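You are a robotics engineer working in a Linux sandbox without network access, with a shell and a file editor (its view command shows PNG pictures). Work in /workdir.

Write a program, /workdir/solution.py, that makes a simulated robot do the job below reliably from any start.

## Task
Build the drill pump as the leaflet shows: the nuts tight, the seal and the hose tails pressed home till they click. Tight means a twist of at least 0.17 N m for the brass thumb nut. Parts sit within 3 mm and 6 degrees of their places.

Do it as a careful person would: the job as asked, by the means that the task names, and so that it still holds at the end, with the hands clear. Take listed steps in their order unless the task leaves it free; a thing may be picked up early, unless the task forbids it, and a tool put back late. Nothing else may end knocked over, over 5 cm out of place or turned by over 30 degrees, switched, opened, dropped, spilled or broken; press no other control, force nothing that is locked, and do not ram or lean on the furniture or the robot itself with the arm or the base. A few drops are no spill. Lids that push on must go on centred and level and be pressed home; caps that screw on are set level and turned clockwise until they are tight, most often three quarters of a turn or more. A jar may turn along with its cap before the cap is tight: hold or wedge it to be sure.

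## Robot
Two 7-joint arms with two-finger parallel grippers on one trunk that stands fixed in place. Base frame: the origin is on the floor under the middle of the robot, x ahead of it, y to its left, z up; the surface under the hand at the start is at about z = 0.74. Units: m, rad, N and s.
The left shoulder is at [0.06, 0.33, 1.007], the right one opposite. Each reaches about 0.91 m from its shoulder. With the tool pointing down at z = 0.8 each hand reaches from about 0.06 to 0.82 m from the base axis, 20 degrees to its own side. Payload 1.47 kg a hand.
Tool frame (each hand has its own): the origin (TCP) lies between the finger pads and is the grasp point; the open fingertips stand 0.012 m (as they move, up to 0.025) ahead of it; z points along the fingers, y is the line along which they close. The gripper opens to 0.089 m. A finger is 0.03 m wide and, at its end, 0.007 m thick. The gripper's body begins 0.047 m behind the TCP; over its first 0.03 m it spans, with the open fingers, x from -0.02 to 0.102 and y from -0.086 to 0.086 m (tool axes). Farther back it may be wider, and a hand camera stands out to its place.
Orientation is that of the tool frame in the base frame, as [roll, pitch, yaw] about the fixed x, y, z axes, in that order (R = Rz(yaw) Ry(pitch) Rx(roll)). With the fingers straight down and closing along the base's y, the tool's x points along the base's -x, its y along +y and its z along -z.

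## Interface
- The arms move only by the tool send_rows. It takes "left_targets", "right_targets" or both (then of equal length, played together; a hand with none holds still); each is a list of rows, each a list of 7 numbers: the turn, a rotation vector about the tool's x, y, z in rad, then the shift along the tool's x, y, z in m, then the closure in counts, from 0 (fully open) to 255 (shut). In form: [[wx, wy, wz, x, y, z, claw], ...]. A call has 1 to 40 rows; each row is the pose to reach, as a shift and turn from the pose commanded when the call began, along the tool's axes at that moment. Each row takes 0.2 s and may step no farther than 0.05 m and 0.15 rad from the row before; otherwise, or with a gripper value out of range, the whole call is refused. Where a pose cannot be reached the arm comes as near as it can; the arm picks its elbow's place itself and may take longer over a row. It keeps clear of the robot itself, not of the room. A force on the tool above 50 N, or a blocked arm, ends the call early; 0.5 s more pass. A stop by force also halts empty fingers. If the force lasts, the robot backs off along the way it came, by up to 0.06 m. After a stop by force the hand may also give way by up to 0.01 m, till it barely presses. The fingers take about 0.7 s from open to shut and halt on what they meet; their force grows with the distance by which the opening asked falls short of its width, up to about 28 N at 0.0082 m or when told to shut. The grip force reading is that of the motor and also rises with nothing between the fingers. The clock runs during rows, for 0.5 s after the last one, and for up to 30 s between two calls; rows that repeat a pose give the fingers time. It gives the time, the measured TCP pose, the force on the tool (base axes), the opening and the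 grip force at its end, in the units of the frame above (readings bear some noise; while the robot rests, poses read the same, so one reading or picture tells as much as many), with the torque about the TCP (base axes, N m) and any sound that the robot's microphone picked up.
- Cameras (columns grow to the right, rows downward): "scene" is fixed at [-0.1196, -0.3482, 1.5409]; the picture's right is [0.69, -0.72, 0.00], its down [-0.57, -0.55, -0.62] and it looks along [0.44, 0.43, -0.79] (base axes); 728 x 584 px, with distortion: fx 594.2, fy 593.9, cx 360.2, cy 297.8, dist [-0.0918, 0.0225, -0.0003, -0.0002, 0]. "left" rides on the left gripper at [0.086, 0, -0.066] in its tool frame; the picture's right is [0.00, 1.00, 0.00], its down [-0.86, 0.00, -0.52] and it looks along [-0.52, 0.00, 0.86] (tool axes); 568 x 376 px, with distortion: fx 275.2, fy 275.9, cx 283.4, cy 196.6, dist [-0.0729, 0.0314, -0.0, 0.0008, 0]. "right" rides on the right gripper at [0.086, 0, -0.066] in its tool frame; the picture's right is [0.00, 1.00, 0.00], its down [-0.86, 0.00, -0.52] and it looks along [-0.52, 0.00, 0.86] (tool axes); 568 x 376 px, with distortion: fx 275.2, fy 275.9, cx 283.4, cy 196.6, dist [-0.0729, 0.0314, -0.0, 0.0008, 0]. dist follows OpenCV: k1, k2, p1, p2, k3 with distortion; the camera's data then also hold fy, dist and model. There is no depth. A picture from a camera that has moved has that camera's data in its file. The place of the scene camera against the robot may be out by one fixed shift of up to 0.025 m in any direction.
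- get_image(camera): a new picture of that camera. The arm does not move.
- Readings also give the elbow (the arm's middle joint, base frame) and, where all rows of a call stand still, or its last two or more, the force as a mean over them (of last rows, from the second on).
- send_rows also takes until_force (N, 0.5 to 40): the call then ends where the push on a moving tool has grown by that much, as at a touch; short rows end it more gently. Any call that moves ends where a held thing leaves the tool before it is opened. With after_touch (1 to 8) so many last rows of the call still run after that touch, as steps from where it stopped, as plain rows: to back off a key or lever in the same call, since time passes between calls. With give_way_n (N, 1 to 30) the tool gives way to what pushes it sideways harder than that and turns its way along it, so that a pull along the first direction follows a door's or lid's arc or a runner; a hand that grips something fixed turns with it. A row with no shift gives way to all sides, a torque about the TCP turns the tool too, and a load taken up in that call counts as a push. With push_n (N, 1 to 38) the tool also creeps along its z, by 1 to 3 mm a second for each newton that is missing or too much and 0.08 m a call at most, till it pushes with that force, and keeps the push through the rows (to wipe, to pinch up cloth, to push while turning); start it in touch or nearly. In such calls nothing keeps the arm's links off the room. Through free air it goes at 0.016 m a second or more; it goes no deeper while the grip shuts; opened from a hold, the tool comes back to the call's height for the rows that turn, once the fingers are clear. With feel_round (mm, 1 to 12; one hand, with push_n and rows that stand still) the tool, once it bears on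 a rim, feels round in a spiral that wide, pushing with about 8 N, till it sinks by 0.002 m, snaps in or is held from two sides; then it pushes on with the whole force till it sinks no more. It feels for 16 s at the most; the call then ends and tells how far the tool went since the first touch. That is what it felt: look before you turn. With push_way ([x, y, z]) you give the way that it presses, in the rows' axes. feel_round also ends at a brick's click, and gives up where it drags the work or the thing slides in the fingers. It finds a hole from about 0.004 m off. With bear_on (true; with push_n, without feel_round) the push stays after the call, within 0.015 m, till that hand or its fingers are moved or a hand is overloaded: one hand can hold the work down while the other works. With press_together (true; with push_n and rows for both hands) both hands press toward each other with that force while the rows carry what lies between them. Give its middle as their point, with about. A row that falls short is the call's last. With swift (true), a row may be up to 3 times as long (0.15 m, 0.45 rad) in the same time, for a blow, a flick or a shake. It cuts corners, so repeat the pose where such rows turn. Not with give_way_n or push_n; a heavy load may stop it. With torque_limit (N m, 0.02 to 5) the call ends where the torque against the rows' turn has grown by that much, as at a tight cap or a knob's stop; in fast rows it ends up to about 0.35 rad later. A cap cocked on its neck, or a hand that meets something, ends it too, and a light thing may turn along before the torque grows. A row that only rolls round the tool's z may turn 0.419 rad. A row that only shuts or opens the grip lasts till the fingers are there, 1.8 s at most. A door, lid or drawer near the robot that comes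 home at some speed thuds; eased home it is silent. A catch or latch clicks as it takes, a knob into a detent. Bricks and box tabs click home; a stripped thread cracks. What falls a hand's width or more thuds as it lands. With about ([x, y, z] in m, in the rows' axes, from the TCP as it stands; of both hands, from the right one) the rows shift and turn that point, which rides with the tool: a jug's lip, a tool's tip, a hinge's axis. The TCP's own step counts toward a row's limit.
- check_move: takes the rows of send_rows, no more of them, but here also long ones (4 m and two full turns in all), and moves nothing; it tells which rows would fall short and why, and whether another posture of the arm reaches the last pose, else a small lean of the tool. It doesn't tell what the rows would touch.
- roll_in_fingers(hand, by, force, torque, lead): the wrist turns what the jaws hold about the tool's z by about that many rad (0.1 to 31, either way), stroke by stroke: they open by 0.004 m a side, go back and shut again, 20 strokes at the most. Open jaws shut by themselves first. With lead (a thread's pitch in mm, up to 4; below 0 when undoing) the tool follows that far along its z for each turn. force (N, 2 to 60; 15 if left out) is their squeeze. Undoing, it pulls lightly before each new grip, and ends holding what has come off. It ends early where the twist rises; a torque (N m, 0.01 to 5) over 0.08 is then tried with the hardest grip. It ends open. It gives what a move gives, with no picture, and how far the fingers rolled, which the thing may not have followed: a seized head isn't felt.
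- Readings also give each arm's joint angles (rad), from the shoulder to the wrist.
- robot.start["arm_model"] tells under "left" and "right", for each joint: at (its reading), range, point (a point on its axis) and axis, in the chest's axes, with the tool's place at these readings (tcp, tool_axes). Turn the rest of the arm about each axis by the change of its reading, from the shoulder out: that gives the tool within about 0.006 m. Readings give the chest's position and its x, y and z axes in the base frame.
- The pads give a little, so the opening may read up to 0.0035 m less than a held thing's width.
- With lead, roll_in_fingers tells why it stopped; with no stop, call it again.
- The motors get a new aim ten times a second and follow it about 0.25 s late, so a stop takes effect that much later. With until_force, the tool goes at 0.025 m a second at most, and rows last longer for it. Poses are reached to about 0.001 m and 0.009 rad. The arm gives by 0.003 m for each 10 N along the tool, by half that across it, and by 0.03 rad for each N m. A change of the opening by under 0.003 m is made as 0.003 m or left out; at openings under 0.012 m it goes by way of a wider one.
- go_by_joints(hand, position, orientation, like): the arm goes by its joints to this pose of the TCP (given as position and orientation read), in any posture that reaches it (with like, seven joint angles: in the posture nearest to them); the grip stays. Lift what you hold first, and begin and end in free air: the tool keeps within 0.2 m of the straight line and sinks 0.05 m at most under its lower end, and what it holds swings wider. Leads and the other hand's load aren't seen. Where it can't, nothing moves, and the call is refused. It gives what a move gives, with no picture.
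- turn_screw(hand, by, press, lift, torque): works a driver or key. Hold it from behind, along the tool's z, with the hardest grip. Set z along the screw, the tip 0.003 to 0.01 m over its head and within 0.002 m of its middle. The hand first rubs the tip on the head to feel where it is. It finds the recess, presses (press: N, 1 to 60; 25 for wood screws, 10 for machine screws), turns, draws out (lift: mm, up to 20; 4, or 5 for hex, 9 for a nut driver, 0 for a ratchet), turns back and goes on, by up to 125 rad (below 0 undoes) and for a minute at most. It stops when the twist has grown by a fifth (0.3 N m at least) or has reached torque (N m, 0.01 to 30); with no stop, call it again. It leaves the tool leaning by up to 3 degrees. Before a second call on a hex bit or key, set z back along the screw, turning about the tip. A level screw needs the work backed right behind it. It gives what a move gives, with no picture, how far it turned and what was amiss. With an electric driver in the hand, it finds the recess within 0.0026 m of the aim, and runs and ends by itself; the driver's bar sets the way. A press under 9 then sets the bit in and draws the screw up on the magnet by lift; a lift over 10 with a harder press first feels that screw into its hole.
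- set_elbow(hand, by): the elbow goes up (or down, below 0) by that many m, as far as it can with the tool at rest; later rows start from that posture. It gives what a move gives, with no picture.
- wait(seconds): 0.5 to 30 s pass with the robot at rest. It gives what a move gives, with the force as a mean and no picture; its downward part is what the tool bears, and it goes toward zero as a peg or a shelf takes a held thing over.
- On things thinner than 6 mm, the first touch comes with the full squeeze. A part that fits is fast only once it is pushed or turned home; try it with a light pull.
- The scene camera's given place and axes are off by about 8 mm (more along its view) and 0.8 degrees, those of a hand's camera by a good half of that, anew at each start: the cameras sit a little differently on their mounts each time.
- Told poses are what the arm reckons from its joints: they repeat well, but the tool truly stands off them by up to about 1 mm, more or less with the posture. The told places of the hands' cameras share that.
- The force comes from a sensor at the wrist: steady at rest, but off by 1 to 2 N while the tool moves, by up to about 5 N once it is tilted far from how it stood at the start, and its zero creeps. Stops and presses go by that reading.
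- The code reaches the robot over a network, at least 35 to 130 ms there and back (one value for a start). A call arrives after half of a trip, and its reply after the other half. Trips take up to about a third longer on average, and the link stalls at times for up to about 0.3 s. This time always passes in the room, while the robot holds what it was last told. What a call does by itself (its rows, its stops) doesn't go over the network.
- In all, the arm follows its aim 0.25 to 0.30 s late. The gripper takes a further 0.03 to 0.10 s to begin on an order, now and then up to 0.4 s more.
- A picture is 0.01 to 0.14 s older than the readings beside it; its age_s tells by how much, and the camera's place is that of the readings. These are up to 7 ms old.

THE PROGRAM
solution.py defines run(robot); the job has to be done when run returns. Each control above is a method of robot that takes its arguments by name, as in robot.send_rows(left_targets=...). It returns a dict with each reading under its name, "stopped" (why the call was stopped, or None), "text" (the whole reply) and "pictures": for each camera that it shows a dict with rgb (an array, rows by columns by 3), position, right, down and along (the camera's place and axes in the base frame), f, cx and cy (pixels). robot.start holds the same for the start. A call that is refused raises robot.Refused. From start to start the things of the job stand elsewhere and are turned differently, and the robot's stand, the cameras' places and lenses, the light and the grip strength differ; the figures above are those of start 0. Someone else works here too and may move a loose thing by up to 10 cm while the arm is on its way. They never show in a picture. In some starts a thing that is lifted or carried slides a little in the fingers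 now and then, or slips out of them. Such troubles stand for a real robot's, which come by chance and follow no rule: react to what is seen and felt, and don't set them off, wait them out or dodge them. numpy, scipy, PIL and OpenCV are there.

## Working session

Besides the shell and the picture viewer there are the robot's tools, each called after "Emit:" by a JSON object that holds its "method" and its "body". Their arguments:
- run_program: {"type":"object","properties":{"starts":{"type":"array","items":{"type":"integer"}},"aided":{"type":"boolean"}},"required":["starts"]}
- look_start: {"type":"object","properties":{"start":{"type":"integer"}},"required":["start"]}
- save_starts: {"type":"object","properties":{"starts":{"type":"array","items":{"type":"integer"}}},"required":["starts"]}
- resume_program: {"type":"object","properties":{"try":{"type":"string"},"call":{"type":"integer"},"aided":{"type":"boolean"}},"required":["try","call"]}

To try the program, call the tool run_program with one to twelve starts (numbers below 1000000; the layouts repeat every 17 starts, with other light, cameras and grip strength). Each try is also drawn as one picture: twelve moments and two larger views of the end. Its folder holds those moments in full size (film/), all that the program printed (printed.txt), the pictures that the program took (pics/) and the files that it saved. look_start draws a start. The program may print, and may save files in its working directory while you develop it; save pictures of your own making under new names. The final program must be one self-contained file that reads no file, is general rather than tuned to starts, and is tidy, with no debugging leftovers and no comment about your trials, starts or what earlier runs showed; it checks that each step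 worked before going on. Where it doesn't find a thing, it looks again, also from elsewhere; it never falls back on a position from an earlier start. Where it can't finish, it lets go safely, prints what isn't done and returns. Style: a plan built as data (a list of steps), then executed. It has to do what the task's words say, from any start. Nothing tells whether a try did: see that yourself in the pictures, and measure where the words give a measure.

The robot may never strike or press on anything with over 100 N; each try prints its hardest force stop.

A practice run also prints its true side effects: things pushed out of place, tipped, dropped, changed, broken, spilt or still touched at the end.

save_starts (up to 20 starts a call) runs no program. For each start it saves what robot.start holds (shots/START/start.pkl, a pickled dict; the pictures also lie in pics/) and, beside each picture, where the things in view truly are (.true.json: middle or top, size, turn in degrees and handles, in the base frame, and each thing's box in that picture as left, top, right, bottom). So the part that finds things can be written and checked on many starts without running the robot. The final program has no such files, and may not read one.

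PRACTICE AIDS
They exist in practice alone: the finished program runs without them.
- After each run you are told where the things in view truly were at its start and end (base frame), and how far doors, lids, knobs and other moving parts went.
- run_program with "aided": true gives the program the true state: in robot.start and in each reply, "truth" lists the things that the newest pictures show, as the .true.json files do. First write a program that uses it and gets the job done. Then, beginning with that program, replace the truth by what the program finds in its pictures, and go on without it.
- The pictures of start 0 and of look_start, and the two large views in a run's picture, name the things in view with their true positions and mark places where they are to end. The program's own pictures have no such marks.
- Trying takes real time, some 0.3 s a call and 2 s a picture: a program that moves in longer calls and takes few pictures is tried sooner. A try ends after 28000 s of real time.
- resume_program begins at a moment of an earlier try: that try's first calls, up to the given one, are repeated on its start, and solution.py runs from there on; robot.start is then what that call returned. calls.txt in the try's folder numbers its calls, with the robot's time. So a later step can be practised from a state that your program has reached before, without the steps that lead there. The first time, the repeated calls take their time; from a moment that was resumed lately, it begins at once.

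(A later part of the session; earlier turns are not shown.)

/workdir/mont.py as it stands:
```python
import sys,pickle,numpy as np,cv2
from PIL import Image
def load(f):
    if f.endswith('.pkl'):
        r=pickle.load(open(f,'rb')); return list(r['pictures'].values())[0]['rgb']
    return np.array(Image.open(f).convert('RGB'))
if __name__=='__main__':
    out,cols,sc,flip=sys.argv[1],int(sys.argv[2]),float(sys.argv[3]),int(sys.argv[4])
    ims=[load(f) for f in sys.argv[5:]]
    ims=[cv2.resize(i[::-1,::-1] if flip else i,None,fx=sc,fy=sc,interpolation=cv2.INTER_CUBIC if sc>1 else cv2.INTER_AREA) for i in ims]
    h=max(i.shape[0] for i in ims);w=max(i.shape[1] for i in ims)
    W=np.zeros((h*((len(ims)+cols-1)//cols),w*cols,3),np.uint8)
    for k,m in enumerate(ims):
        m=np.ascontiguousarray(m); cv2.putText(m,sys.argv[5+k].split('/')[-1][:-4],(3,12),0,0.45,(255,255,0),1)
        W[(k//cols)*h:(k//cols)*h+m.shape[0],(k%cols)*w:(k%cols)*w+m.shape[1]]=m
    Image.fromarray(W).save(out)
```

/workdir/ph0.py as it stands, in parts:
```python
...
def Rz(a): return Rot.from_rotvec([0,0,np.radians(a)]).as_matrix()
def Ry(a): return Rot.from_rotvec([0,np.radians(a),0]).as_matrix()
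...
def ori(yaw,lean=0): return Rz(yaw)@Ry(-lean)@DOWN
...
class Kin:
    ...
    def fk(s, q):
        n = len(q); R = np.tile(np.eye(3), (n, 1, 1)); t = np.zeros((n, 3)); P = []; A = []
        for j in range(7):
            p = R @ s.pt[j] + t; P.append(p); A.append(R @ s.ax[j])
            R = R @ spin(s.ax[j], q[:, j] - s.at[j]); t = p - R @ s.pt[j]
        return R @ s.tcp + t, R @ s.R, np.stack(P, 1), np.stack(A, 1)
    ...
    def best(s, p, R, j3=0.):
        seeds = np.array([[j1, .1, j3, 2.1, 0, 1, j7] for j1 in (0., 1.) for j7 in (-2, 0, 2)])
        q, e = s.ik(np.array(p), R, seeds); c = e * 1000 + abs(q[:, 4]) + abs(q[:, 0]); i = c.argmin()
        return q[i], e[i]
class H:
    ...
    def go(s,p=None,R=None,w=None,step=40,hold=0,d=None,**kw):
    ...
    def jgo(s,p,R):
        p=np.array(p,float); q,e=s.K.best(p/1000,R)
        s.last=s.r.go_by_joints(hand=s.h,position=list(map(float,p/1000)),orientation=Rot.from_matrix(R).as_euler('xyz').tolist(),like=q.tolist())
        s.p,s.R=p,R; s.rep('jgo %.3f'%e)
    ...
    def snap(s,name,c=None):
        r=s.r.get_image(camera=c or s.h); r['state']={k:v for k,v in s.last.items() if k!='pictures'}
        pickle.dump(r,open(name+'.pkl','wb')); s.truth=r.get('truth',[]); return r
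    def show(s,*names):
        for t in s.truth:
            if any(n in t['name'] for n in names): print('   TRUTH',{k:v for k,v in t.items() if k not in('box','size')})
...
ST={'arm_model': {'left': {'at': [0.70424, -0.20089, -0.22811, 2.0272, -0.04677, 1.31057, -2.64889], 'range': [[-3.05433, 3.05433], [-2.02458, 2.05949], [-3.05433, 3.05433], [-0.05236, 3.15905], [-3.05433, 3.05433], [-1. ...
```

Emit:
{"method": "run_program", "body": {"starts": [0], "aided": true}}

```text
start 0: the program ran to its end; ended at 71 s after 502 calls; force stops 0; side effects: none; picture: runs/015_start0/film.png
truly, at the start (base frame, m): pump rotor middle [0.277, -0.025, 0.791], turned 117.0 degrees; pump vane middle [0.29, 0.27, 0.764], turned 0.0 degrees; pump vane middle [0.29, 0.225, 0.764], turned 0.0 degrees; pump vane middle [0.29, 0.18, 0.764], turned 0.0 degrees; pump vane middle [0.29, 0.135, 0.764], turned 0.0 degrees; pump gasket middle [0.477, -0.185, 0.763], turned -90.0 degrees; pump cover middle [0.541, 0.209, 0.763], turned 65.0 degrees; brass thumb nut middle [0.54, -0.031, 0.761], turned 85.0 degrees; brass thumb nut middle [0.581, 0.014, 0.751], turned 97.0 degrees; brass thumb nut middle [0.209, -0.246, 0.751], turned 98.0 degrees; shaft seal middle [0.554, 0.09, 0.758], turned 69.0 degrees; hose tail middle [0.541, -0.075, 0.764], turned 17.0 degrees; hose tail middle [0.298, -0.172, 0.764], turned -110.0 degrees; pump body middle [0.426, 0.02, 0.784], turned -90.0 degrees; pump parts board middle [0.39, 0.02, 0.753], turned -90.0 degrees; chalk reel middle [0.495, -0.366, 0.794], turned -78.0 degrees
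truly, at the end (base frame, m): pump rotor middle [0.277, -0.025, 0.791], turned 117.0 degrees; pump vane middle [0.29, 0.27, 0.764], turned 0.0 degrees; pump vane middle [0.29, 0.225, 0.764], turned 0.0 degrees; pump vane middle [0.29, 0.18, 0.764], turned 0.0 degrees; pump vane middle [0.29, 0.135, 0.764], turned 0.0 degrees; pump gasket middle [0.477, -0.185, 0.763], turned -90.0 degrees; pump cover middle [0.541, 0.209, 0.763], turned 65.0 degrees; brass thumb nut middle [0.54, -0.031, 0.761], turned 85.0 degrees; brass thumb nut middle [0.581, 0.014, 0.751], turned 97.0 degrees; brass thumb nut middle [0.209, -0.246, 0.751], turned 98.0 degrees; shaft seal middle [0.554, 0.09, 0.758], turned 69.0 degrees; hose tail middle [0.541, -0.075, 0.764], turned 17.0 degrees; hose tail middle [0.298, -0.172, 0.764], turned -110.0 degrees; pump body middle [0.426, 0.02, 0.784], turned -90.0 degrees; blue work t-shirt middle [0.449, 0.457, 0.79], its own corners (two of the hem, then the upper outer ends) [[0.406, 0.358, 0.746], [0.424, 0.39, 0.745], [0.489, 0.36, 0.774], [0.474, 0.36, 0.748]], the middle of its top edge [0.47, 0.516, 0.822], 12% lying open; chalk reel middle [0.495, -0.366, 0.794], turned -78.0 degrees
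l jgo 0.000 at [ 300.1  500.1 1000.4] err [0.1 0.1 0.4] [ 1. -4. -4.] F [0.0, 0.2, -0.2] T [-0.03, 0.02, 0.01] w 0.0888 0.1 t 4.9 [] {}
r jgo 0.000 at [ 449.8 -149.8  950.2] err [-0.2  0.2  0.2] [-1. -1. -2.] F [0.0, 0.2, 0.4] T [-0.02, 0.01, 0.0] w 0.0888 0.1 t 8.6 [] {}
79.08194971084595 500
```

```bash
cd /workdir; python3 - <<'E'
import pickle,re,collections
o=pickle.load(open('runs/015_start0/reach.pkl','rb'))
c=collections.Counter(re.sub(r'-?\d+\.?\d*','#',r['text']) for *_,r in o)
for k,v in c.most_common(): print(v,k)
print([r for *_,r in o if 'posture' in r['text']][:3])
E
```

```text
436 every row is in reach
26 right hand would fall short: row # (row #: the arm is stretched; short by # m and # rad; no clear posture reaches the last pose from here; it does with the tool turned by [#, #, #] rad about the base axes)
19 right hand would fall short: row # (row #: the arm is stretched; short by # m and # rad; no clear posture reaches the last pose from here)
4 right hand would fall short: row # (row #: joint # at its end (# is at the shoulder); short by # m and # rad; no clear posture reaches the last pose from here; it does with the tool turned by [#, #, #] rad about the base axes)
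3 right hand would fall short: row # (row #: the arm would meet the robot's body; short by # m and # rad; another posture of the arm reaches the last pose)
3 right hand would fall short: row # (row #: joint # at its end (# is at the shoulder); short by # m and # rad; another posture of the arm reaches the last pose)
2 right hand would fall short: row # (row #: joint #, # at its end (# is at the shoulder); short by # m and # rad; another posture of the arm reaches the last pose)
2 right hand would fall short: row # (row #: the arm would meet the robot's body; short by # m and # rad; no clear posture reaches the last pose from here; it does with the tool turned by [#, #, #] rad about the base axes)
2 right hand would fall short: row # (row #: the arm would meet the other arm; short by # m and # rad; no clear posture reaches the last pose from here; it does with the tool turned by [#, #, #] rad about the base axes)
2 right hand would fall short: row # (row #: the arm would meet the other arm; short by # m and # rad; another posture of the arm reaches the last pose)
1 right hand would fall short: row # (row #: joint #, # at its end (# is at the shoulder); short by # m and # rad; no clear posture reaches the last pose from here; it does with the tool turned by [#, #, #] rad about the base axes)
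[{'stopped': None, 'text': 'right hand would fall short: row 1 (row 1: the arm is stretched; short by 0.022 m and 0.087 rad; no clear posture reaches the last pose from here; it does with the tool turned by [0.017, -0.227, -0.122] rad about the base axes)', 'right hand would fall short': 'row 1 (row 1: the arm is stretched; short by 0.022 m and 0.087 rad; no clear posture reaches the last pose from here; it does with the tool turned by [0.017, -0.227, -0.122] rad about the base axes)', 'truth': [{'name': 'pump rotor', 'centre': [0.277, -0.025, 0.791], 'size': [0.056, 0.056, 0.079], 'yaw': 117.0, 'tilt': 0, 'foot_top_z': [0.752, 0.831]}, {'name': 'pump vane', 'centre': [0.29, 0.27, 0.764], 'size': [0.018, 0.005, 0.024], 'yaw': 0.0, 'tilt': 0, 'foot_top_z': [0.752, 0.776]}, {'name': 'pump vane', 'centre': [0.29, 0.225, 0.764], 'size': [0.018, 0.005, 0.024], 'yaw': 0.0, 'tilt': 0, 'foot_top_z': [0.752, 0.776]}, {'name': 'pump vane', 'centre': [0.29, 0.18, 0.764], 'size': [0.018, 0.005, 0.024], 'yaw': 0.0, 'tilt': 0, 'foot_top_z': [0.752, 0.776]}, {'name': 'pump vane', 'centre': [0.29, 0.135, 0.764], 'size': [0.018, 0.005, 0.024], 'yaw': 0.0, 'tilt': 0, 'foot_top_z': [0.752, 0.776]}, {'name': 'pump gasket', 'centre': [0.477, -0.185, 0.763], 'size': [0.101, 0.099, 0.003], 'yaw': -90.0, 'tilt': 0, 'foot_top_z': [0.762, 0.765]}, {'name': 'pump cover', 'centre': [0.541, 0.209, 0.763], 'size': [0.101, 0.099, 0.022], 'yaw': 65.0, 'tilt': 0, 'foot_top_z': [0.752, 0.774]}, {'name': 'brass thumb nut', 'centre': [0.54, -0.031, 0.761], 'size': [0.024, 0.023, 0.018], 'yaw': 85.0, 'tilt': 0, 'foot_top_z': [0.752, 0.77]}, {'name': 'brass thumb nut', 'centre': [0.581, 0.014, 0.751], 'size': [0.024, 0.023, 0.018], 'yaw': 97.0, 'tilt': 90, 'foot_top_z': [0.74, 0.763]}, {'name': 'brass thumb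 nut', 'centre': [0.209, -0.246, 0.751], 'size': [0.024, 0.023, 0.018], 'yaw': 98.0, 'tilt': 90, 'foot_top_z': [0.735, 0.768]}, {'name': 'shaft seal', 'centre': [0.554, 0.09, 0.758], 'size': [0.035, 0.033, 0.013], 'yaw': 69.0, 'tilt': 0, 'foot_top_z': [0.752, 0.765]}, {'name': 'hose tail', 'centre': [0.541, -0.075, 0.764], 'size': [0.025, 0.025, 0.05], 'yaw': 17.0, 'tilt': 90, 'foot_top_z': [0.752, 0.777]}, {'name': 'hose tail', 'centre': [0.298, -0.172, 0.764], 'size': [0.025, 0.025, 0.05], 'yaw': -110.0, 'tilt': 90, 'foot_top_z': [0.752, 0.777]}, {'name': 'pump body', 'centre': [0.426, 0.02, 0.784], 'size': [0.19, 0.118, 0.064], 'yaw': -90.0, 'tilt': 0, 'foot_top_z': [0.752, 0.816]}, {'name': 'blue work t-shirt', 'centre': [0.449, 0.457, 0.79], 'corners': [[0.346, 0.362, 0.759], [0.544, 0.376, 0.749], [0.567, 0.503, 0.753], [0.362, 0.543, 0.811]], 'top_z': 0.885, 'own_corners': [[0.406, 0.358, 0.746], [0.424, 0.39, 0.745], [0.489, 0.36, 0.774], [0.474, 0.36, 0.748]], 'lies_open': 0.12, 'neck': [0.47, 0.516, 0.822]}, {'name': 'chalk reel', 'centre': [0.495, -0.366, 0.794], 'size': [0.078, 0.048, 0.03], 'yaw': -78.0, 'tilt': 0, 'foot_top_z': [0.779, 0.809]}], 'pictures': {}}, {'stopped': None, 'text': 'right hand would fall short: row 1 (row 1: the arm is stretched; short by 0.018 m and 0.209 rad; no clear posture reaches the last pose from here; it does with the tool turned by [0.087, -0.244, 0.0] rad about the base axes)', 'right hand would fall short': 'row 1 (row 1: the arm is stretched; short by 0.018 m and 0.209 rad; no clear posture reaches the last pose from here; it does with the tool turned by [0.087, -0.244, 0.0] rad about the base axes)', 'truth': [{'name': 'pump rotor', 'centre': [0.277, -0.025, 0.791], 'size': [0.056, 0.056, 0.079], 'yaw': 117.0, 'tilt': 0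, 'foot_top_z': [0.752, 0.831]}, {'name': 'pump vane', 'centre': [0.29, 0.27, 0.764], 'size': [0.018, 0.005, 0.024], 'yaw': 0.0, 'tilt': 0, 'foot_top_z': [0.752, 0.776]}, {'name': 'pump vane', 'centre': [0.29, 0.225, 0.764], 'size': [0.018, 0.005, 0.024], 'yaw': 0.0, 'tilt': 0, 'foot_top_z': [0.752, 0.776]}, {'name': 'pump vane', 'centre': [0.29, 0.18, 0.764], 'size': [0.018, 0.005, 0.024], 'yaw': 0.0, 'tilt': 0, 'foot_top_z': [0.752, 0.776]}, {'name': 'pump vane', 'centre': [0.29, 0.135, 0.764], 'size': [0.018, 0.005, 0.024], 'yaw': 0.0, 'tilt': 0, 'foot_top_z': [0.752, 0.776]}, {'name': 'pump gasket', 'centre': [0.477, -0.185, 0.763], 'size': [0.101, 0.099, 0.003], 'yaw': -90.0, 'tilt': 0, 'foot_top_z': [0.762, 0.765]}, {'name': 'pump cover', 'centre': [0.541, 0.209, 0.763], 'size': [0.101, 0.099, 0.022], 'yaw': 65.0, 'tilt': 0, 'foot_top_z': [0.752, 0.774]}, {'name': 'brass thumb nut', 'centre': [0.54, -0.031, 0.761], 'size': [0.024, 0.023, 0.018], 'yaw': 85.0, 'tilt': 0, 'foot_top_z': [0.752, 0.77]}, {'name': 'brass thumb nut', 'centre': [0.581, 0.014, 0.751], 'size': [0.024, 0.023, 0.018], 'yaw': 97.0, 'tilt': 90, 'foot_top_z': [0.74, 0.763]}, {'name': 'brass thumb nut', 'centre': [0.209, -0.246, 0.751], 'size': [0.024, 0.023, 0.018], 'yaw': 98.0, 'tilt': 90, 'foot_top_z': [0.735, 0.768]}, {'name': 'shaft seal', 'centre': [0.554, 0.09, 0.758], 'size': [0.035, 0.033, 0.013], 'yaw': 69.0, 'tilt': 0, 'foot_top_z': [0.752, 0.765]}, {'name': 'hose tail', 'centre': [0.541, -0.075, 0.764], 'size': [0.025, 0.025, 0.05], 'yaw': 17.0, 'tilt': 90, 'foot_top_z': [0.752, 0.777]}, {'name': 'hose tail', 'centre': [0.298, -0.172, 0.764], 'size': [0.025, 0.025, 0.05], 'yaw': -110.0, 'tilt': 90, 'foot_top_z': [0.752, 0.777]}, {'name': 'pump body', 'centre': [0.426, 0.02, 0.784], 'size':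 [0.19, 0.118, 0.064], 'yaw': -90.0, 'tilt': 0, 'foot_top_z': [0.752, 0.816]}, {'name': 'blue work t-shirt', 'centre': [0.449, 0.457, 0.79], 'corners': [[0.346, 0.362, 0.759], [0.544, 0.376, 0.749], [0.567, 0.503, 0.753], [0.362, 0.543, 0.811]], 'top_z': 0.885, 'own_corners': [[0.406, 0.358, 0.746], [0.424, 0.39, 0.745], [0.489, 0.36, 0.774], [0.474, 0.36, 0.748]], 'lies_open': 0.12, 'neck': [0.47, 0.516, 0.822]}, {'name': 'chalk reel', 'centre': [0.495, -0.366, 0.794], 'size': [0.078, 0.048, 0.03], 'yaw': -78.0, 'tilt': 0, 'foot_top_z': [0.779, 0.809]}], 'pictures': {}}, {'stopped': None, 'text': 'right hand would fall short: row 1 (row 1: the arm is stretched; short by 0.05 m and 0.506 rad; no clear posture reaches the last pose from here; it does with the tool turned by [0.314, -0.384, -0.192] rad about the base axes)', 'right hand would fall short': 'row 1 (row 1: the arm is stretched; short by 0.05 m and 0.506 rad; no clear posture reaches the last pose from here; it does with the tool turned by [0.314, -0.384, -0.192] rad about the base axes)', 'truth': [{'name': 'pump rotor', 'centre': [0.277, -0.025, 0.791], 'size': [0.056, 0.056, 0.079], 'yaw': 117.0, 'tilt': 0, 'foot_top_z': [0.752, 0.831]}, {'name': 'pump vane', 'centre': [0.29, 0.27, 0.764], 'size': [0.018, 0.005, 0.024], 'yaw': 0.0, 'tilt': 0, 'foot_top_z': [0.752, 0.776]}, {'name': 'pump vane', 'centre': [0.29, 0.225, 0.764], 'size': [0.018, 0.005, 0.024], 'yaw': 0.0, 'tilt': 0, 'foot_top_z': [0.752, 0.776]}, {'name': 'pump vane', 'centre': [0.29, 0.18, 0.764], 'size': [0.018, 0.005, 0.024], 'yaw': 0.0, 'tilt': 0, 'foot_top_z': [0.752, 0.776]}, {'name': 'pump vane', 'centre': [0.29, 0.135, 0.764], 'size': [0.018, 0.005, 0.024], 'yaw': 0.0, 'tilt': 0, 'foot_top_z': [0.752, 0.776]}, {'name': 'pump gasket', 'centre':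 [0.477, -0.185, 0.763], 'size': [0.101, 0.099, 0.003], 'yaw': -90.0, 'tilt': 0, 'foot_top_z': [0.762, 0.765]}, {'name': 'pump cover', 'centre': [0.541, 0.209, 0.763], 'size': [0.101, 0.099, 0.022], 'yaw': 65.0, 'tilt': 0, 'foot_top_z': [0.752, 0.774]}, {'name': 'brass thumb nut', 'centre': [0.54, -0.031, 0.761], 'size': [0.024, 0.023, 0.018], 'yaw': 85.0, 'tilt': 0, 'foot_top_z': [0.752, 0.77]}, {'name': 'brass thumb nut', 'centre': [0.581, 0.014, 0.751], 'size': [0.024, 0.023, 0.018], 'yaw': 97.0, 'tilt': 90, 'foot_top_z': [0.74, 0.763]}, {'name': 'brass thumb nut', 'centre': [0.209, -0.246, 0.751], 'size': [0.024, 0.023, 0.018], 'yaw': 98.0, 'tilt': 90, 'foot_top_z': [0.735, 0.768]}, {'name': 'shaft seal', 'centre': [0.554, 0.09, 0.758], 'size': [0.035, 0.033, 0.013], 'yaw': 69.0, 'tilt': 0, 'foot_top_z': [0.752, 0.765]}, {'name': 'hose tail', 'centre': [0.541, -0.075, 0.764], 'size': [0.025, 0.025, 0.05], 'yaw': 17.0, 'tilt': 90, 'foot_top_z': [0.752, 0.777]}, {'name': 'hose tail', 'centre': [0.298, -0.172, 0.764], 'size': [0.025, 0.025, 0.05], 'yaw': -110.0, 'tilt': 90, 'foot_top_z': [0.752, 0.777]}, {'name': 'pump body', 'centre': [0.426, 0.02, 0.784], 'size': [0.19, 0.118, 0.064], 'yaw': -90.0, 'tilt': 0, 'foot_top_z': [0.752, 0.816]}, {'name': 'blue work t-shirt', 'centre': [0.449, 0.457, 0.79], 'corners': [[0.346, 0.362, 0.759], [0.544, 0.376, 0.749], [0.567, 0.503, 0.753], [0.362, 0.543, 0.811]], 'top_z': 0.885, 'own_corners': [[0.406, 0.358, 0.746], [0.424, 0.39, 0.745], [0.489, 0.36, 0.774], [0.474, 0.36, 0.748]], 'lies_open': 0.12, 'neck': [0.47, 0.516, 0.822]}, {'name': 'chalk reel', 'centre': [0.495, -0.366, 0.794], 'size': [0.078, 0.048, 0.03], 'yaw': -78.0, 'tilt': 0, 'foot_top_z': [0.779, 0.809]}], 'pictures': {}}]
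```

```bash
cd /workdir
cat > t.py <<'E'
exec(open('ph0.py').read())
import re
o=pickle.load(open('runs/015_start0/reach.pkl','rb')); K=Kin(ST,'right')
rows=[]
for p,yaw,lean,r in o:
    R=ori(yaw,lean); q,e=K.best(p/1000,R); x,X,P,A=K.fk(q[None]); w=P[0,5]*1000
    t=r['text']; ok='no clear' not in t
    rows.append((np.hypot(w[0]-60,w[1]+330),w[2],ok,e,q,p,yaw,lean,t[40:100]))
rows.sort(key=lambda r:r[0])
for r in rows[:45]: print(round(r[0]),round(r[1]),r[2],round(r[3],3),np.round(r[4],2),np.round(r[5]),round(r[6]),round(r[7]),r[8])
print('--')
for r in rows[45:]:
    if (r[3]<1e-3)!=r[2] and (not r[2]): print(round(r[0]),round(r[1]),r[2],round(r[3],3),np.round(r[4],2),np.round(r[5]),round(r[6]),round(r[7]),r[8])
print(sum(r[3]<1e-3 for r in rows),sum(r[2] for r in rows))
E
python3 t.py
```

```text
1 1176 True 0.135 [ 1.1  -1.8   0.    3.04 -0.39  1.65  1.57] [ 202. -261.  864.] 152 -22 
14 1176 True 0.128 [ 0.45 -1.89  0.    3.04 -0.19  1.5  -2.52] [ 237. -294.  891.] 349 18 
16 1176 False 0.111 [ 0.99 -1.9   0.    3.04 -0.53  1.75  1.1 ] [ 235. -299.  879.] 165 -32 1: joint 2, 4 at its end (1 is at the shoulder); short by 0.
16 1176 True 0.219 [ 0.81 -1.9   0.    3.04  0.22  1.18  2.72] [ 204. -116.  875.] 69 32 1: joint 4, 7 at its end (1 is at the shoulder); short by 0.
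16 1176 False 0.164 [ 0.08 -1.9   0.    3.04  0.14  1.22 -0.18] [ 293. -283.  894.] 195 -46 1: joint 4 at its end (1 is at the shoulder); short by 0.07 
16 1176 True 0.229 [ 0.05 -1.9   0.    3.04  0.74  1.32  2.03] [ 273. -170.  876.] 65 48 1: the arm would meet the robot's body; short by 0.025 m and
16 1176 False 0.195 [-0.08 -1.9   0.    3.04  0.53  1.68 -0.8 ] [ 222. -214.  808.] 231 -37 1: joint 4 at its end (1 is at the shoulder); short by 0.082
16 1176 True 0.219 [-0.42 -1.9   0.    3.04  0.59  1.53  1.62] [ 263. -286.  849.] 60 38 1: joint 2, 4 at its end (1 is at the shoulder); short by 0.
16 1176 True 0.215 [-0.52 -1.9   0.    3.04  0.48  1.67  1.54] [ 230. -306.  800.] 63 30 1: joint 4 at its end (1 is at the shoulder); short by 0.039
16 1176 True 0.19 [-0.96 -1.9   0.    3.04  0.64  1.87  1.49] [ 239. -315.  814.] 49 36 1: joint 4 at its end (1 is at the shoulder); short by 0.053
16 1176 True 0.23 [-0.82 -1.9   0.    3.04  0.92  1.8  -1.77] [ 280. -259.  855.] 242 -48 1: the arm would meet the robot's body; short by 0.046 m and
64 1164 True 0.062 [-0.29 -1.42  0.    3.04  0.47  1.53  1.28] [ 206. -260.  893.] 87 27 
82 1155 True 0.041 [ 0.51 -1.3   0.    3.04 -0.32  1.42  1.87] [ 219. -326.  888.] 105 -19 
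93 1148 True 0.037 [ 0.42 -1.22  0.    3.04  0.06  1.27  1.46] [ 208. -250.  879.] 120 3 
94 1148 True 0.071 [-0.26 -1.22  0.    3.04  0.32  1.13 -1.38] [ 261. -321.  874.] 237 -17 
104 1141 True 0.128 [ 0.24 -1.15  0.    3.04 -0.01  1.03  0.61] [ 235. -290.  818.] 159 -1 
104 1140 True 0.084 [ 0.81 -1.14  0.    3.04 -0.33  1.26 -1.04] [ 207. -274.  843.] 293 20 
105 874 True 0.02 [ 1.98  0.67  0.    3.04  1.41 -0.97  0.73] [ 252. -160.  793.] 189 -57 1: the arm would meet the robot's body; short by 0.026 m and
107 876 True 0.001 [-0.23  0.65  0.    3.04 -1.12 -1.5  -0.51] [ 336. -163.  868.] 236 -73 
108 1137 True 0.028 [ 0.54 -1.11  0.    3.04  0.    1.17 -2.15] [ 216. -236.  874.] 334 0 
116 883 False 0.211 [ 1.33  0.58  0.    3.04  0.95 -1.48  2.93] [ 304. -196.  848.] 15 63 1: the arm would meet the robot's body; short by 0.029 m and
132 1113 True 0.034 [ 0.16 -0.91  0.    3.04 -0.08  0.75  0.31] [ 311. -299.  870.] 174 -13 
133 1112 True 0.035 [-0.15 -0.91  0.    3.04  0.3   1.01  1.26] [ 258. -311.  848.] 89 14 
134 892 True 0.0 [ 0.63  0.5   0.    3.02  0.64 -1.28  0.26] [ 415. -263.  817.] 173 -57 
134 868 True 0.0 [ 1.53  0.65  0.    2.96  1.13 -1.21  0.49] [ 301. -114.  806.] 191 -61 
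139 1104 True 0.022 [ 0.51 -0.85  0.    3.04 -0.16  1.15 -0.48] [ 207. -283.  836.] 241 16 
140 1103 True 0.056 [ 0.51 -0.84  0.    3.04  0.61  0.71  1.66] [ 251. -155.  855.] 88 26 
142 1100 True 0.1 [ 0.59 -0.82  0.    3.04  0.23  0.77 -1.69] [ 208. -198.  802.] 301 -9 
143 1097 True 0.136 [ 0.84 -0.8   0.    3.04  0.25  0.22 -0.34] [ 262. -111.  846.] 235 -28 
147 1090 True 0.044 [ 1.04 -0.75  0.    3.04 -0.54  0.48  1.03] [226. -91. 863.] 206 -25 
149 1118 True 0.0 [ 0.29 -0.82  0.    2.98  0.17  0.92 -1.22] [ 283. -237.  877.] 261 -8 
150 1130 True 0.0 [ 0.4  -0.84  0.    2.96  0.25  1.   -1.5 ] [ 261. -201.  890.] 281 -12 
150 1086 True 0.043 [ 0.57 -0.72  0.    3.04  0.    0.8   0.03] [ 231. -220.  815.] 211 3 
157 1071 True 0.14 [ 0.09 -0.63  0.    3.04 -1.36 -0.58  0.69] [ 268. -115.  876.] 233 -47 
157 1107 True 0.0 [ 0.73 -0.74  0.    2.98  0.37  0.79 -1.3 ] [ 230. -121.  877.] 282 -17 
157 1074 True 0.0 [ 1.03 -0.63  0.    3.03 -0.86  1.26 -0.74] [ 278. -279.  871.] 310 50 
159 1065 True 0.055 [ 0.76 -0.59  0.    3.04 -0.04  0.57 -2.61] [ 226. -175.  797.] 15 2 
160 1063 True 0.059 [ 0.48 -0.57  0.    3.04 -0.43  0.41 -2.07] [ 297. -219.  809.] 348 15 
163 1053 True 0.0 [-0.06 -0.52  0.    3.04  0.32  0.65  1.29] [ 297. -316.  807.] 88 11 
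165 1113 True 0.0 [ 0.07 -0.72  0.    2.95  0.01  0.94 -2.86] [ 293. -313.  864.] 347 -2 
165 1070 True 0.0 [ 0.77 -0.57  0.    3.01  0.02  0.65  2.88] [ 240. -151.  827.] 58 3 
165 1044 True 0.001 [ 1.02 -0.46  0.    3.04  0.41  0.27 -0.73] [224. -70. 828.] 258 -19 
166 974 False 0.02 [ 1.22 -0.04  0.    3.04 -2.58  1.02 -0.07] [254. -58. 793.] 40 64 1: joint 5 at its end (1 is at the shoulder); short by 0.034
166 976 True 0.065 [-0.82 -0.05  0.    3.04 -1.5  -0.91  0.04] [ 336. -272.  869.] 218 -52 1: joint 4 at its end (1 is at the shoulder); short by 0.034
167 1054 True 0.0 [ 0.92 -0.5   0.    3.03  0.76  0.43  1.67] [220. -82. 830.] 99 23 
--
422 1072 False 0.0 [ 1.34  0.29  0.    2.11 -1.42  0.38 -1.31] [218. 242. 880.] 45 44 1: the arm would meet the robot's body; short by 0.019 m and
450 1086 False 0.0 [ 1.44  0.34  0.    1.99 -0.6   1.41  2.53] [243.  52. 869.] 134 -45 1: the arm would meet the other arm; short by 0.019 m and 0.
507 1026 False 0.0 [ 1.43  0.61  0.    1.75 -0.54  1.54 -0.48] [243.  63. 820.] 303 52 1: the arm would meet the other arm; short by 0.037 m and 0.
385 446
```

```bash
cd /workdir && cat > tG.py <<'E'
def M(p,R):
    m=np.eye(4); m[:3,:3]=R; m[:3,3]=p; return m
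def run(robot):
    R=H(robot,'left'); L=H(robot,'right'); B=np.array([425,20.8,752.])
    t0=time.time()
    L.go(d=[0,0,100]); L.jgo([300,-550,1000],ori(90))
    a=Rz(-110)@[1,0,0]; T=M(np.array([295,-163,764.3])-25*a,Rz(-110)@Ry(90))
    o=ori(250,-30); tc=np.array([295,-163,752+9.5])+15*a; G=M(tc-24.7*o[:,2],o); g=np.linalg.inv(T)@G
    R.jgo([400,100,1000],ori(250)); R.jgo(G[:3,3]-70*o[:,2],o); R.go(w=34); R.snap('t1'); R.show('tail'); R.go(G[:3,3],until_force=4); R.go(w=0); R.go(d=[0,0,150]); R.snap('t2'); R.show('tail')
    P=B+[1,-76,40]
    X=M(P+[0,0,20],Rz(0))@g; print(X)
    R.jgo(X[:3,3]+[0,0,50],X[:3,:3]); R.go(X[:3,3]-[0,0,15]); R.snap('t3'); R.show('tail','body'); R.snap('sc','scene')
    t=[t['centre'] for t in R.truth if 'tail' in t['name'] and t['centre'][2]>.8][0]
    R.go(d=np.r_[P[:2]-np.array(t[:2])*1000,0]); R.snap('t3b'); R.show('tail')
    R.go(d=[0,0,-18],until_force=4); R.snap('t4'); R.show('tail','body')
    R.go(hold=2,push_n=8,feel_round=3,push_way=list(R.R.T@[0,0,-1])); print(R.last['text'][-400:]); R.snap('t5'); R.show('tail','body')
    print(time.time()-t0)
E
cat ph0.py tG.py > solution.py
```

```text
(no output)
```

Emit:
{"method": "resume_program", "body": {"try": "runs/010_start0", "call": 153, "aided": true}}

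```text
start 0: the program crashed; ended at 407 s after 11 calls; force stops 0; side effects: vp tail1 is still touched; picture: runs/016_start0/film.png
truly, at the start (base frame, m): pump rotor middle [0.277, -0.025, 0.791], turned 117.0 degrees; pump vane middle [0.29, 0.27, 0.764], turned 0.0 degrees; pump vane middle [0.29, 0.225, 0.764], turned 0.0 degrees; pump vane middle [0.29, 0.18, 0.764], turned 0.0 degrees; pump vane middle [0.29, 0.135, 0.764], turned 0.0 degrees; pump gasket middle [0.477, -0.185, 0.763], turned -90.0 degrees; pump cover middle [0.541, 0.209, 0.763], turned 65.0 degrees; brass thumb nut middle [0.54, -0.031, 0.761], turned 85.0 degrees; brass thumb nut middle [0.581, 0.014, 0.751], turned 97.0 degrees; brass thumb nut middle [0.209, -0.246, 0.751], turned 98.0 degrees; shaft seal middle [0.554, 0.09, 0.758], turned 69.0 degrees; hose tail middle [0.541, -0.075, 0.764], turned 17.0 degrees; hose tail middle [0.298, -0.172, 0.764], turned -110.0 degrees; pump body middle [0.426, 0.02, 0.784], turned -90.0 degrees; pump parts board middle [0.39, 0.02, 0.753], turned -90.0 degrees; chalk reel middle [0.495, -0.366, 0.794], turned -78.0 degrees
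truly, at the end (base frame, m): pump rotor middle [0.425, 0.02, 0.798], turned 90.0 degrees; pump gasket middle [0.432, 0.021, 0.794], turned -90.0 degrees; pump cover middle [0.422, 0.027, 0.806], turned 31.0 degrees; brass thumb nut middle [0.471, 0.021, 0.811], turned 67.0 degrees; brass thumb nut middle [0.581, 0.014, 0.751], turned 97.0 degrees; brass thumb nut middle [0.209, -0.246, 0.751], turned 98.0 degrees; shaft seal middle [0.425, 0.021, 0.816], turned 73.0 degrees; hose tail middle [0.537, -0.069, 0.764], turned 107.0 degrees; hose tail middle [0.295, -0.164, 0.914], turned 161.0 degrees; earplug box middle [0.375, -0.365, 0.791], turned -98.0 degrees; folded blue work t-shirt middle [0.404, -0.449, 0.769], turned -89.0 degrees; folded blue work t-shirt middle [0.421, -0.444, 0.749], turned -91.0 degrees; pump parts board middle [0.39, 0.02, 0.753], turned -90.0 degrees; pump body middle [0.426, 0.021, 0.784], turned -89.0 degrees; chalk reel middle [0.495, -0.366, 0.794], turned -78.0 degrees
 0.0888 0.0 t 394.6 [] {}
l jgo 0.000 at [ 399.8   99.6 1000.1] err [-0.2 -0.4  0.1] [ 2.  1. -4.] F [0.5, -0.3, -0.1] T [0.05, 0.07, 0.0] w 0.0165 0.0 t 396.8 [] {}
l jgo 0.000 at [ 273.9 -222.   843.8] err [ 0.2 -0.4  0.3] [ 5. -1. -1.] F [0.5, -0.4, 0.2] T [0.02, 0.06, 0.05] w 0.0165 0.1 t 399.1 [] {}
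l go at [ 273.3 -222.2  843. ] err [-0.4 -0.6 -0.5] [ 3. -2. -2.] F [0.4, -0.3, 0.1] T [0.03, 0.06, 0.05] w 0.0343 0.0 t 400.2 [] {}
   TRUTH {'name': 'hose tail', 'centre': [0.295, -0.163, 0.765], 'yaw': 160.0, 'tilt': 90, 'foot_top_z': [0.748, 0.781]}
l go{'until_force': 4} at [ 285.4 -188.4  782.8] err [-0.2  0.3 -0.1] [ 3. -2. -2.] F [0.8, -0.1, 0.4] T [-0.01, 0.1, 0.07] w 0.0343 0.1 t 403.8 [] {}
l go at [ 285.3 -188.4  782.9] err [-0.3  0.3  0. ] [ 3. -2. -2.] F [0.7, -0.3, 0.3] T [0.02, 0.1, 0.07] w 0.0135 27.8 t 405.1 [] {}
l go at [ 285.3 -188.9  932.7] err [-0.3 -0.2 -0.2] [ 4.  0. -3.] F [0.6, -0.1, -0.5] T [0.04, 0.06, 0.05] w 0.0135 27.9 t 406.6 [] {}
   TRUTH {'name': 'hose tail', 'centre': [0.537, -0.069, 0.764], 'yaw': 107.0, 'tilt': 90, 'foot_top_z': [0.747, 0.782]}
   TRUTH {'name': 'hose tail', 'centre': [0.295, -0.164, 0.914], 'yaw': 161.0, 'tilt': 90, 'foot_top_z': [0.898, 0.931]}
[[-5.00000000e-01 -1.03922957e-32  8.66025404e-01  4.07409173e+02]
 [-1.45948715e-17  1.00000000e+00 -1.14499838e-17 -5.52000000e+01]
 [-8.66025404e-01 -4.68027389e-17 -5.00000000e-01  8.64350000e+02]
 [ 0.00000000e+00  0.00000000e+00  0.00000000e+00  1.00000000e+00]]
Traceback (most recent call last):
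  File "solution.py", line 82, in run
    R.jgo(X[:3,3]+[0,0,50],X[:3,:3]); R.go(X[:3,3]-[0,0,15]); R.snap('t3'); R.show('tail','body'); R.snap('sc','scene')
    ~~~~~^^^^^^^^^^^^^^^^^^^^^^^^^^^
  File "solution.py", line 60, in jgo
    s.last=s.r.go_by_joints(hand=s.h,position=list(map(float,p/1000)),orientation=Rot.from_matrix(R).as_euler('xyz').tolist(),like=q.tolist())
           ~~~~~~~~~~~~~~~~^^^^^^^^^^^^^^^^^^^^^^^^^^^^^^^^^^^^^^^^^^^^^^^^^^^^^^^^^^^^^^^^^^^^^^^^^^^^^^^^^^^^^^^^^^^^^^^^^^^^^^^^^^^^^^^^^^^
Refused: it found no way there; nothing moved
```

```bash
cd /workdir; rm v/a.png; cat runs/016_start0/printed.txt | cut -c1-420; tail -3 runs/016_start0/calls.txt; python3 mont.py v/a.png 3 1 0 runs/016_start0/{t1,t2,t3,t4,t5,sc}.pkl
```

```text
r go at [ 294.1 -123.9  889.5] err [-0.7 -0.3  1. ] [ 4. -2.  1.] F [-0.1, 0.8, 0.6] T [-0.03, -0.02, 0.01] w 0.0888 0.1 t 391.7 [] {}
r jgo 0.000 at [ 299.8 -550.5 1000.2] err [-0.2 -0.5  0.2] [ 2.  2. -3.] F [0.3, 0.7, 0.3] T [-0.08, 0.05, 0.01] w 0.0888 0.0 t 394.6 [] {}
l jgo 0.000 at [ 399.8   99.6 1000.1] err [-0.2 -0.4  0.1] [ 2.  1. -4.] F [0.5, -0.3, -0.1] T [0.05, 0.07, 0.0] w 0.0165 0.0 t 396.8 [] {}
l jgo 0.000 at [ 273.9 -222.   843.8] err [ 0.2 -0.4  0.3] [ 5. -1. -1.] F [0.5, -0.4, 0.2] T [0.02, 0.06, 0.05] w 0.0165 0.1 t 399.1 [] {}
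l go at [ 273.3 -222.2  843. ] err [-0.4 -0.6 -0.5] [ 3. -2. -2.] F [0.4, -0.3, 0.1] T [0.03, 0.06, 0.05] w 0.0343 0.0 t 400.2 [] {}
   TRUTH {'name': 'hose tail', 'centre': [0.295, -0.163, 0.765], 'yaw': 160.0, 'tilt': 90, 'foot_top_z': [0.748, 0.781]}
l go{'until_force': 4} at [ 285.4 -188.4  782.8] err [-0.2  0.3 -0.1] [ 3. -2. -2.] F [0.8, -0.1, 0.4] T [-0.01, 0.1, 0.07] w 0.0343 0.1 t 403.8 [] {}
l go at [ 285.3 -188.4  782.9] err [-0.3  0.3  0. ] [ 3. -2. -2.] F [0.7, -0.3, 0.3] T [0.02, 0.1, 0.07] w 0.0135 27.8 t 405.1 [] {}
l go at [ 285.3 -188.9  932.7] err [-0.3 -0.2 -0.2] [ 4.  0. -3.] F [0.6, -0.1, -0.5] T [0.04, 0.06, 0.05] w 0.0135 27.9 t 406.6 [] {}
   TRUTH {'name': 'hose tail', 'centre': [0.537, -0.069, 0.764], 'yaw': 107.0, 'tilt': 90, 'foot_top_z': [0.747, 0.782]}
   TRUTH {'name': 'hose tail', 'centre': [0.295, -0.164, 0.914], 'yaw': 161.0, 'tilt': 90, 'foot_top_z': [0.898, 0.931]}
[[-5.00000000e-01 -1.03922957e-32  8.66025404e-01  4.07409173e+02]
 [-1.45948715e-17  1.00000000e+00 -1.14499838e-17 -5.52000000e+01]
 [-8.66025404e-01 -4.68027389e-17 -5.00000000e-01  8.64350000e+02]
 [ 0.00000000e+00  0.00000000e+00  0.00000000e+00  1.00000000e+00]]
Traceback (most recent call last):
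  File "solution.py", line 82, in run
    R.jgo(X[:3,3]+[0,0,50],X[:3,:3]); R.go(X[:3,3]-[0,0,15]); R.snap('t3'); R.show('tail','body'); R.snap('sc','scene')
    ~~~~~^^^^^^^^^^^^^^^^^^^^^^^^^^^
  File "solution.py", line 60, in jgo
    s.last=s.r.go_by_joints(hand=s.h,position=list(map(float,p/1000)),orientation=Rot.from_matrix(R).as_euler('xyz').tolist(),like=q.tolist())
           ~~~~~~~~~~~~~~~~^^^^^^^^^^^^^^^^^^^^^^^^^^^^^^^^^^^^^^^^^^^^^^^^^^^^^^^^^^^^^^^^^^^^^^^^^^^^^^^^^^^^^^^^^^^^^^^^^^^^^^^^^^^^^^^^^^^
Refused: it found no way there; nothing moved
161 405.1 s send_rows
162 406.6 s send_rows
163 406.7 s get_imageTraceback (most recent call last):
  File "/workdir/mont.py", line 9, in <module>
    ims=[load(f) for f in sys.argv[5:]]
         ~~~~^^^
  File "/workdir/mont.py", line 5, in load
    r=pickle.load(open(f,'rb')); return list(r['pictures'].values())[0]['rgb']
                  ~~~~^^^^^^^^
FileNotFoundError: [Errno 2] No such file or directory: 'runs/016_start0/t3.pkl'
```

View /workdir/v/a.png

```text
The path /workdir/v/a.png does not exist. Please provide a valid path.
```

```bash
cd /workdir && cat > t.py <<'E'
exec(open('ph0.py').read())
def path(h,qa,p,R):
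    K=Kin(ST,h); q,e=K.best(np.array(p)/1000,R); print(np.round(qa,2),np.round(q,2),e)
    Q=qa+np.linspace(0,1,11)[:,None]*(q-qa); x,X,P,A=K.fk(Q); print(np.round(x*1000)); print(np.round(P[-1]*1000))
r=pickle.load(open('runs/016_start0/t2.pkl','rb'))['state']
path('left',np.array(r['left_joint angles']),[407,-55,914],ori(0,60))
print(np.round(r['right_joint angles'],2))
E
python3 t.py; python3 mont.py v/a.png 3 1 0 runs/016_start0/{t1,t2}.pkl
```

```text
[ 1.32  0.77 -0.04  1.04 -0.28  1.76  2.51] [ 1.12  0.11  0.    2.33 -1.52  0.9  -0.84] 1.590915446427005e-16
[[ 285. -189.  933.]
 [ 321. -173.  935.]
 [ 353. -157.  939.]
 [ 380. -142.  944.]
 [ 403. -128.  949.]
 [ 419. -115.  951.]
 [ 430. -104.  952.]
 [ 434.  -93.  948.]
 [ 431.  -81.  941.]
 [ 422.  -69.  930.]
 [ 407.  -55.  914.]]
[[  60.  330. 1007.]
 [  60.  330. 1007.]
 [  74.  301. 1298.]
 [  96.  254. 1292.]
 [ 218.    2. 1081.]
 [ 218.    2. 1081.]
 [ 277.  -55.  989.]]
[-0.74 -0.51  0.    2.42  0.    1.24  0.83]
```

```bash
cd /workdir && cat > tH.py <<'E'
def run(robot):
    R=H(robot,'left')
    def t(p,o):
        try: R.jgo(p,o); print(R.last['left_joint angles']); return True
        except robot.Refused as x: print('REFUSED',p,x)
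    def chk(p,o):
        dd=R.R.T@(np.array(p)-R.p); v=Rot.from_matrix(R.R.T@o).as_rotvec()
        r=robot.check_move(left_targets=[[*map(float,v),*map(float,dd/1000),255]]); print( r['text'])
    chk([407,-55,914],ori(0,60))
    print('yaw 180 is', np.round(ori(180,60),2), np.round(ori(0,60),2))
    t([407,-55,1000],ori(0,60)) or t([407,-55,950],ori(0,0))
    t([407,-55,950],ori(0,60))
    t([407,-55,914],ori(0,60))
    t([407,-55,914],ori(0,30))
    t([407,-55,914],ori(0,45))
    t([407,-55,914],ori(0,60))
    chk([407,-55,914],ori(0,60))
    R.snap('sc','scene')
E
cat ph0.py tH.py > solution.py
```

```text
(no output)
```

Emit:
{"method": "resume_program", "body": {"try": "runs/016_start0", "call": 163}}

```text
start 0: the program ran to its end; ended at 422 s after 10 calls; force stops 0; side effects: vp tail1 is still touched; picture: runs/017_start0/film.png
truly, at the start (base frame, m): pump rotor middle [0.277, -0.025, 0.791], turned 117.0 degrees; pump vane middle [0.29, 0.27, 0.764], turned 0.0 degrees; pump vane middle [0.29, 0.225, 0.764], turned 0.0 degrees; pump vane middle [0.29, 0.18, 0.764], turned 0.0 degrees; pump vane middle [0.29, 0.135, 0.764], turned 0.0 degrees; pump gasket middle [0.477, -0.185, 0.763], turned -90.0 degrees; pump cover middle [0.541, 0.209, 0.763], turned 65.0 degrees; brass thumb nut middle [0.54, -0.031, 0.761], turned 85.0 degrees; brass thumb nut middle [0.581, 0.014, 0.751], turned 97.0 degrees; brass thumb nut middle [0.209, -0.246, 0.751], turned 98.0 degrees; shaft seal middle [0.554, 0.09, 0.758], turned 69.0 degrees; hose tail middle [0.541, -0.075, 0.764], turned 17.0 degrees; hose tail middle [0.298, -0.172, 0.764], turned -110.0 degrees; pump body middle [0.426, 0.02, 0.784], turned -90.0 degrees; pump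 parts board middle [0.39, 0.02, 0.753], turned -90.0 degrees; chalk reel middle [0.495, -0.366, 0.794], turned -78.0 degrees
truly, at the end (base frame, m): pump gasket middle [0.432, 0.021, 0.794], turned -90.0 degrees; pump cover middle [0.422, 0.027, 0.806], turned 31.0 degrees; brass thumb nut middle [0.581, 0.014, 0.751], turned 97.0 degrees; brass thumb nut middle [0.209, -0.246, 0.751], turned 98.0 degrees; hose tail middle [0.537, -0.069, 0.764], turned 107.0 degrees; hose tail middle [0.426, -0.055, 0.887], turned -153.0 degrees; pump body middle [0.426, 0.021, 0.784], turned -89.0 degrees; pump parts board middle [0.39, 0.02, 0.753], turned -90.0 degrees; folded blue work t-shirt middle [0.404, -0.449, 0.769], turned -89.0 degrees; earplug box middle [0.375, -0.365, 0.791], turned -98.0 degrees; folded blue work t-shirt middle [0.421, -0.444, 0.749], turned -91.0 degrees; chalk reel middle [0.495, -0.366, 0.794], turned -78.0 degrees; drill pump leaflet middle [0.758, 0.007, 0.873], turned -97.0 degrees; steel tray middle [0.675, -0.34, 0.751], turned -90.0 degrees
left hand would fall short: row 1 (row 1: the arm would meet the robot's body; short by 0.073 m and 0.925 rad; another posture of the arm reaches the last pose)
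yaw 180 is [[ 0.5  -0.   -0.87]
 [-0.   -1.    0.  ]
 [-0.87  0.   -0.5 ]] [[-0.5   0.    0.87]
 [ 0.    1.    0.  ]
 [-0.87  0.   -0.5 ]]
REFUSED [407, -55, 1000] it found no way there; nothing moved
l jgo 0.000 at [406.8 -55.3 949.9] err [-0.2 -0.3 -0.1] [ 4. -2.  2.] F [0.3, -0.3, -0.2] T [0.05, 0.05, 0.0] w 0.0135 28.4 t 413.3 [] {}
[0.74, 0.178, 0.108, 1.873, -0.026, 1.093, -2.283]
l jgo 0.000 at [406.5 -54.9 950.1] err [-0.5  0.1  0.1] [-0. -2. -1.] F [0.6, 0.0, -0.3] T [0.0, 0.03, 0.0] w 0.0135 27.8 t 415.9 [] {}
[0.909, 0.03, 0.216, 2.325, -1.461, 0.911, -0.948]
l jgo 0.000 at [406.8 -55.  914. ] err [-0.2  0.   0. ] [-1. -2.  2.] F [0.4, -0.2, -0.2] T [0.0, 0.02, 0.03] w 0.0135 27.5 t 417.0 [] {}
[1.077, 0.11, 0.045, 2.33, -1.527, 0.902, -0.84]
l jgo 0.000 at [407.  -54.9 913.5] err [ 0.   0.1 -0.5] [ 0.  2. -0.] F [0.4, -0.1, 0.0] T [0.01, 0.07, 0.01] w 0.0135 27.5 t 418.8 [] {}
[0.934, 0.068, 0.019, 2.234, -0.735, 0.654, -1.635]
l jgo 0.000 at [406.6 -55.5 913.5] err [-0.4 -0.5 -0.5] [-3. -2.  1.] F [0.4, -0.3, -0.2] T [0.02, 0.03, 0.03] w 0.0135 27.3 t 420.2 [] {}
[0.993, 0.066, 0.031, 2.292, -1.201, 0.707, -1.183]
l jgo 0.000 at [407.1 -55.5 913.8] err [ 0.1 -0.5 -0.2] [-3. -4.  4.] F [0.5, -0.1, -0.4] T [0.0, 0.0, 0.02] w 0.0135 28.2 t 421.5 [] {}
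[1.058, 0.113, 0.066, 2.327, -1.529, 0.908, -0.834]
every row is in reach
```

```bash
cd /workdir && cat runs/017_start0/printed.txt | cut -c1-420
```

```text
left hand would fall short: row 1 (row 1: the arm would meet the robot's body; short by 0.073 m and 0.925 rad; another posture of the arm reaches the last pose)
yaw 180 is [[ 0.5  -0.   -0.87]
 [-0.   -1.    0.  ]
 [-0.87  0.   -0.5 ]] [[-0.5   0.    0.87]
 [ 0.    1.    0.  ]
 [-0.87  0.   -0.5 ]]
REFUSED [407, -55, 1000] it found no way there; nothing moved
l jgo 0.000 at [406.8 -55.3 949.9] err [-0.2 -0.3 -0.1] [ 4. -2.  2.] F [0.3, -0.3, -0.2] T [0.05, 0.05, 0.0] w 0.0135 28.4 t 413.3 [] {}
[0.74, 0.178, 0.108, 1.873, -0.026, 1.093, -2.283]
l jgo 0.000 at [406.5 -54.9 950.1] err [-0.5  0.1  0.1] [-0. -2. -1.] F [0.6, 0.0, -0.3] T [0.0, 0.03, 0.0] w 0.0135 27.8 t 415.9 [] {}
[0.909, 0.03, 0.216, 2.325, -1.461, 0.911, -0.948]
l jgo 0.000 at [406.8 -55.  914. ] err [-0.2  0.   0. ] [-1. -2.  2.] F [0.4, -0.2, -0.2] T [0.0, 0.02, 0.03] w 0.0135 27.5 t 417.0 [] {}
[1.077, 0.11, 0.045, 2.33, -1.527, 0.902, -0.84]
l jgo 0.000 at [407.  -54.9 913.5] err [ 0.   0.1 -0.5] [ 0.  2. -0.] F [0.4, -0.1, 0.0] T [0.01, 0.07, 0.01] w 0.0135 27.5 t 418.8 [] {}
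[0.934, 0.068, 0.019, 2.234, -0.735, 0.654, -1.635]
l jgo 0.000 at [406.6 -55.5 913.5] err [-0.4 -0.5 -0.5] [-3. -2.  1.] F [0.4, -0.3, -0.2] T [0.02, 0.03, 0.03] w 0.0135 27.3 t 420.2 [] {}
[0.993, 0.066, 0.031, 2.292, -1.201, 0.707, -1.183]
l jgo 0.000 at [407.1 -55.5 913.8] err [ 0.1 -0.5 -0.2] [-3. -4.  4.] F [0.5, -0.1, -0.4] T [0.0, 0.0, 0.02] w 0.0135 28.2 t 421.5 [] {}
[1.058, 0.113, 0.066, 2.327, -1.529, 0.908, -0.834]
every row is in reach
```

```bash
cd /workdir && tail -2 runs/017_start0/calls.txt; cat > tG.py <<'E'
def run(robot):
    R=H(robot,'left'); B=np.array([425,20.8,752.])
    t0=time.time(); R.R=ori(0,60)
    R.go(d=[0,0,-64]); R.snap('t3'); R.show('tail','body')
    R.go(d=[0,0,-18],until_force=4); R.snap('t4'); R.show('tail','body')
    R.go(hold=2,push_n=8,feel_round=3,push_way=list(R.R.T@[0,0,-1])); print(R.last['text'][-400:]); R.snap('t5'); R.show('tail','body')
    R.go(w=24); R.go(d=-40*R.R[:,2]+[0,0,10]); R.snap('t6'); R.show('tail'); R.go(d=[0,0,70])
    P=B+[1,-76,40]
    R.jgo(P+[0,0,100],ori(270-20)); R.go(P+[0,0,50],until_force=4); R.go(w=16);  R.go(P+[0,0,30],until_force=4); R.snap('t7'); R.show('tail');  R.go(w=0); R.go(hold=12,push_n=32); R.snap('t8'); R.show('tail','body'); R.go(w=26); R.go(d=[0,0,60]); R.snap('t9'); R.show('tail','body')
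    print(time.time()-t0)
E
cat ph0.py tG.py > solution.py
```

```text
171 421.6 s check_move
172 421.7 s get_image
```

Emit:
{"method": "resume_program", "body": {"try": "runs/017_start0", "call": 173, "aided": true}}

```text
refused: call: 1 to 172 in that try
```

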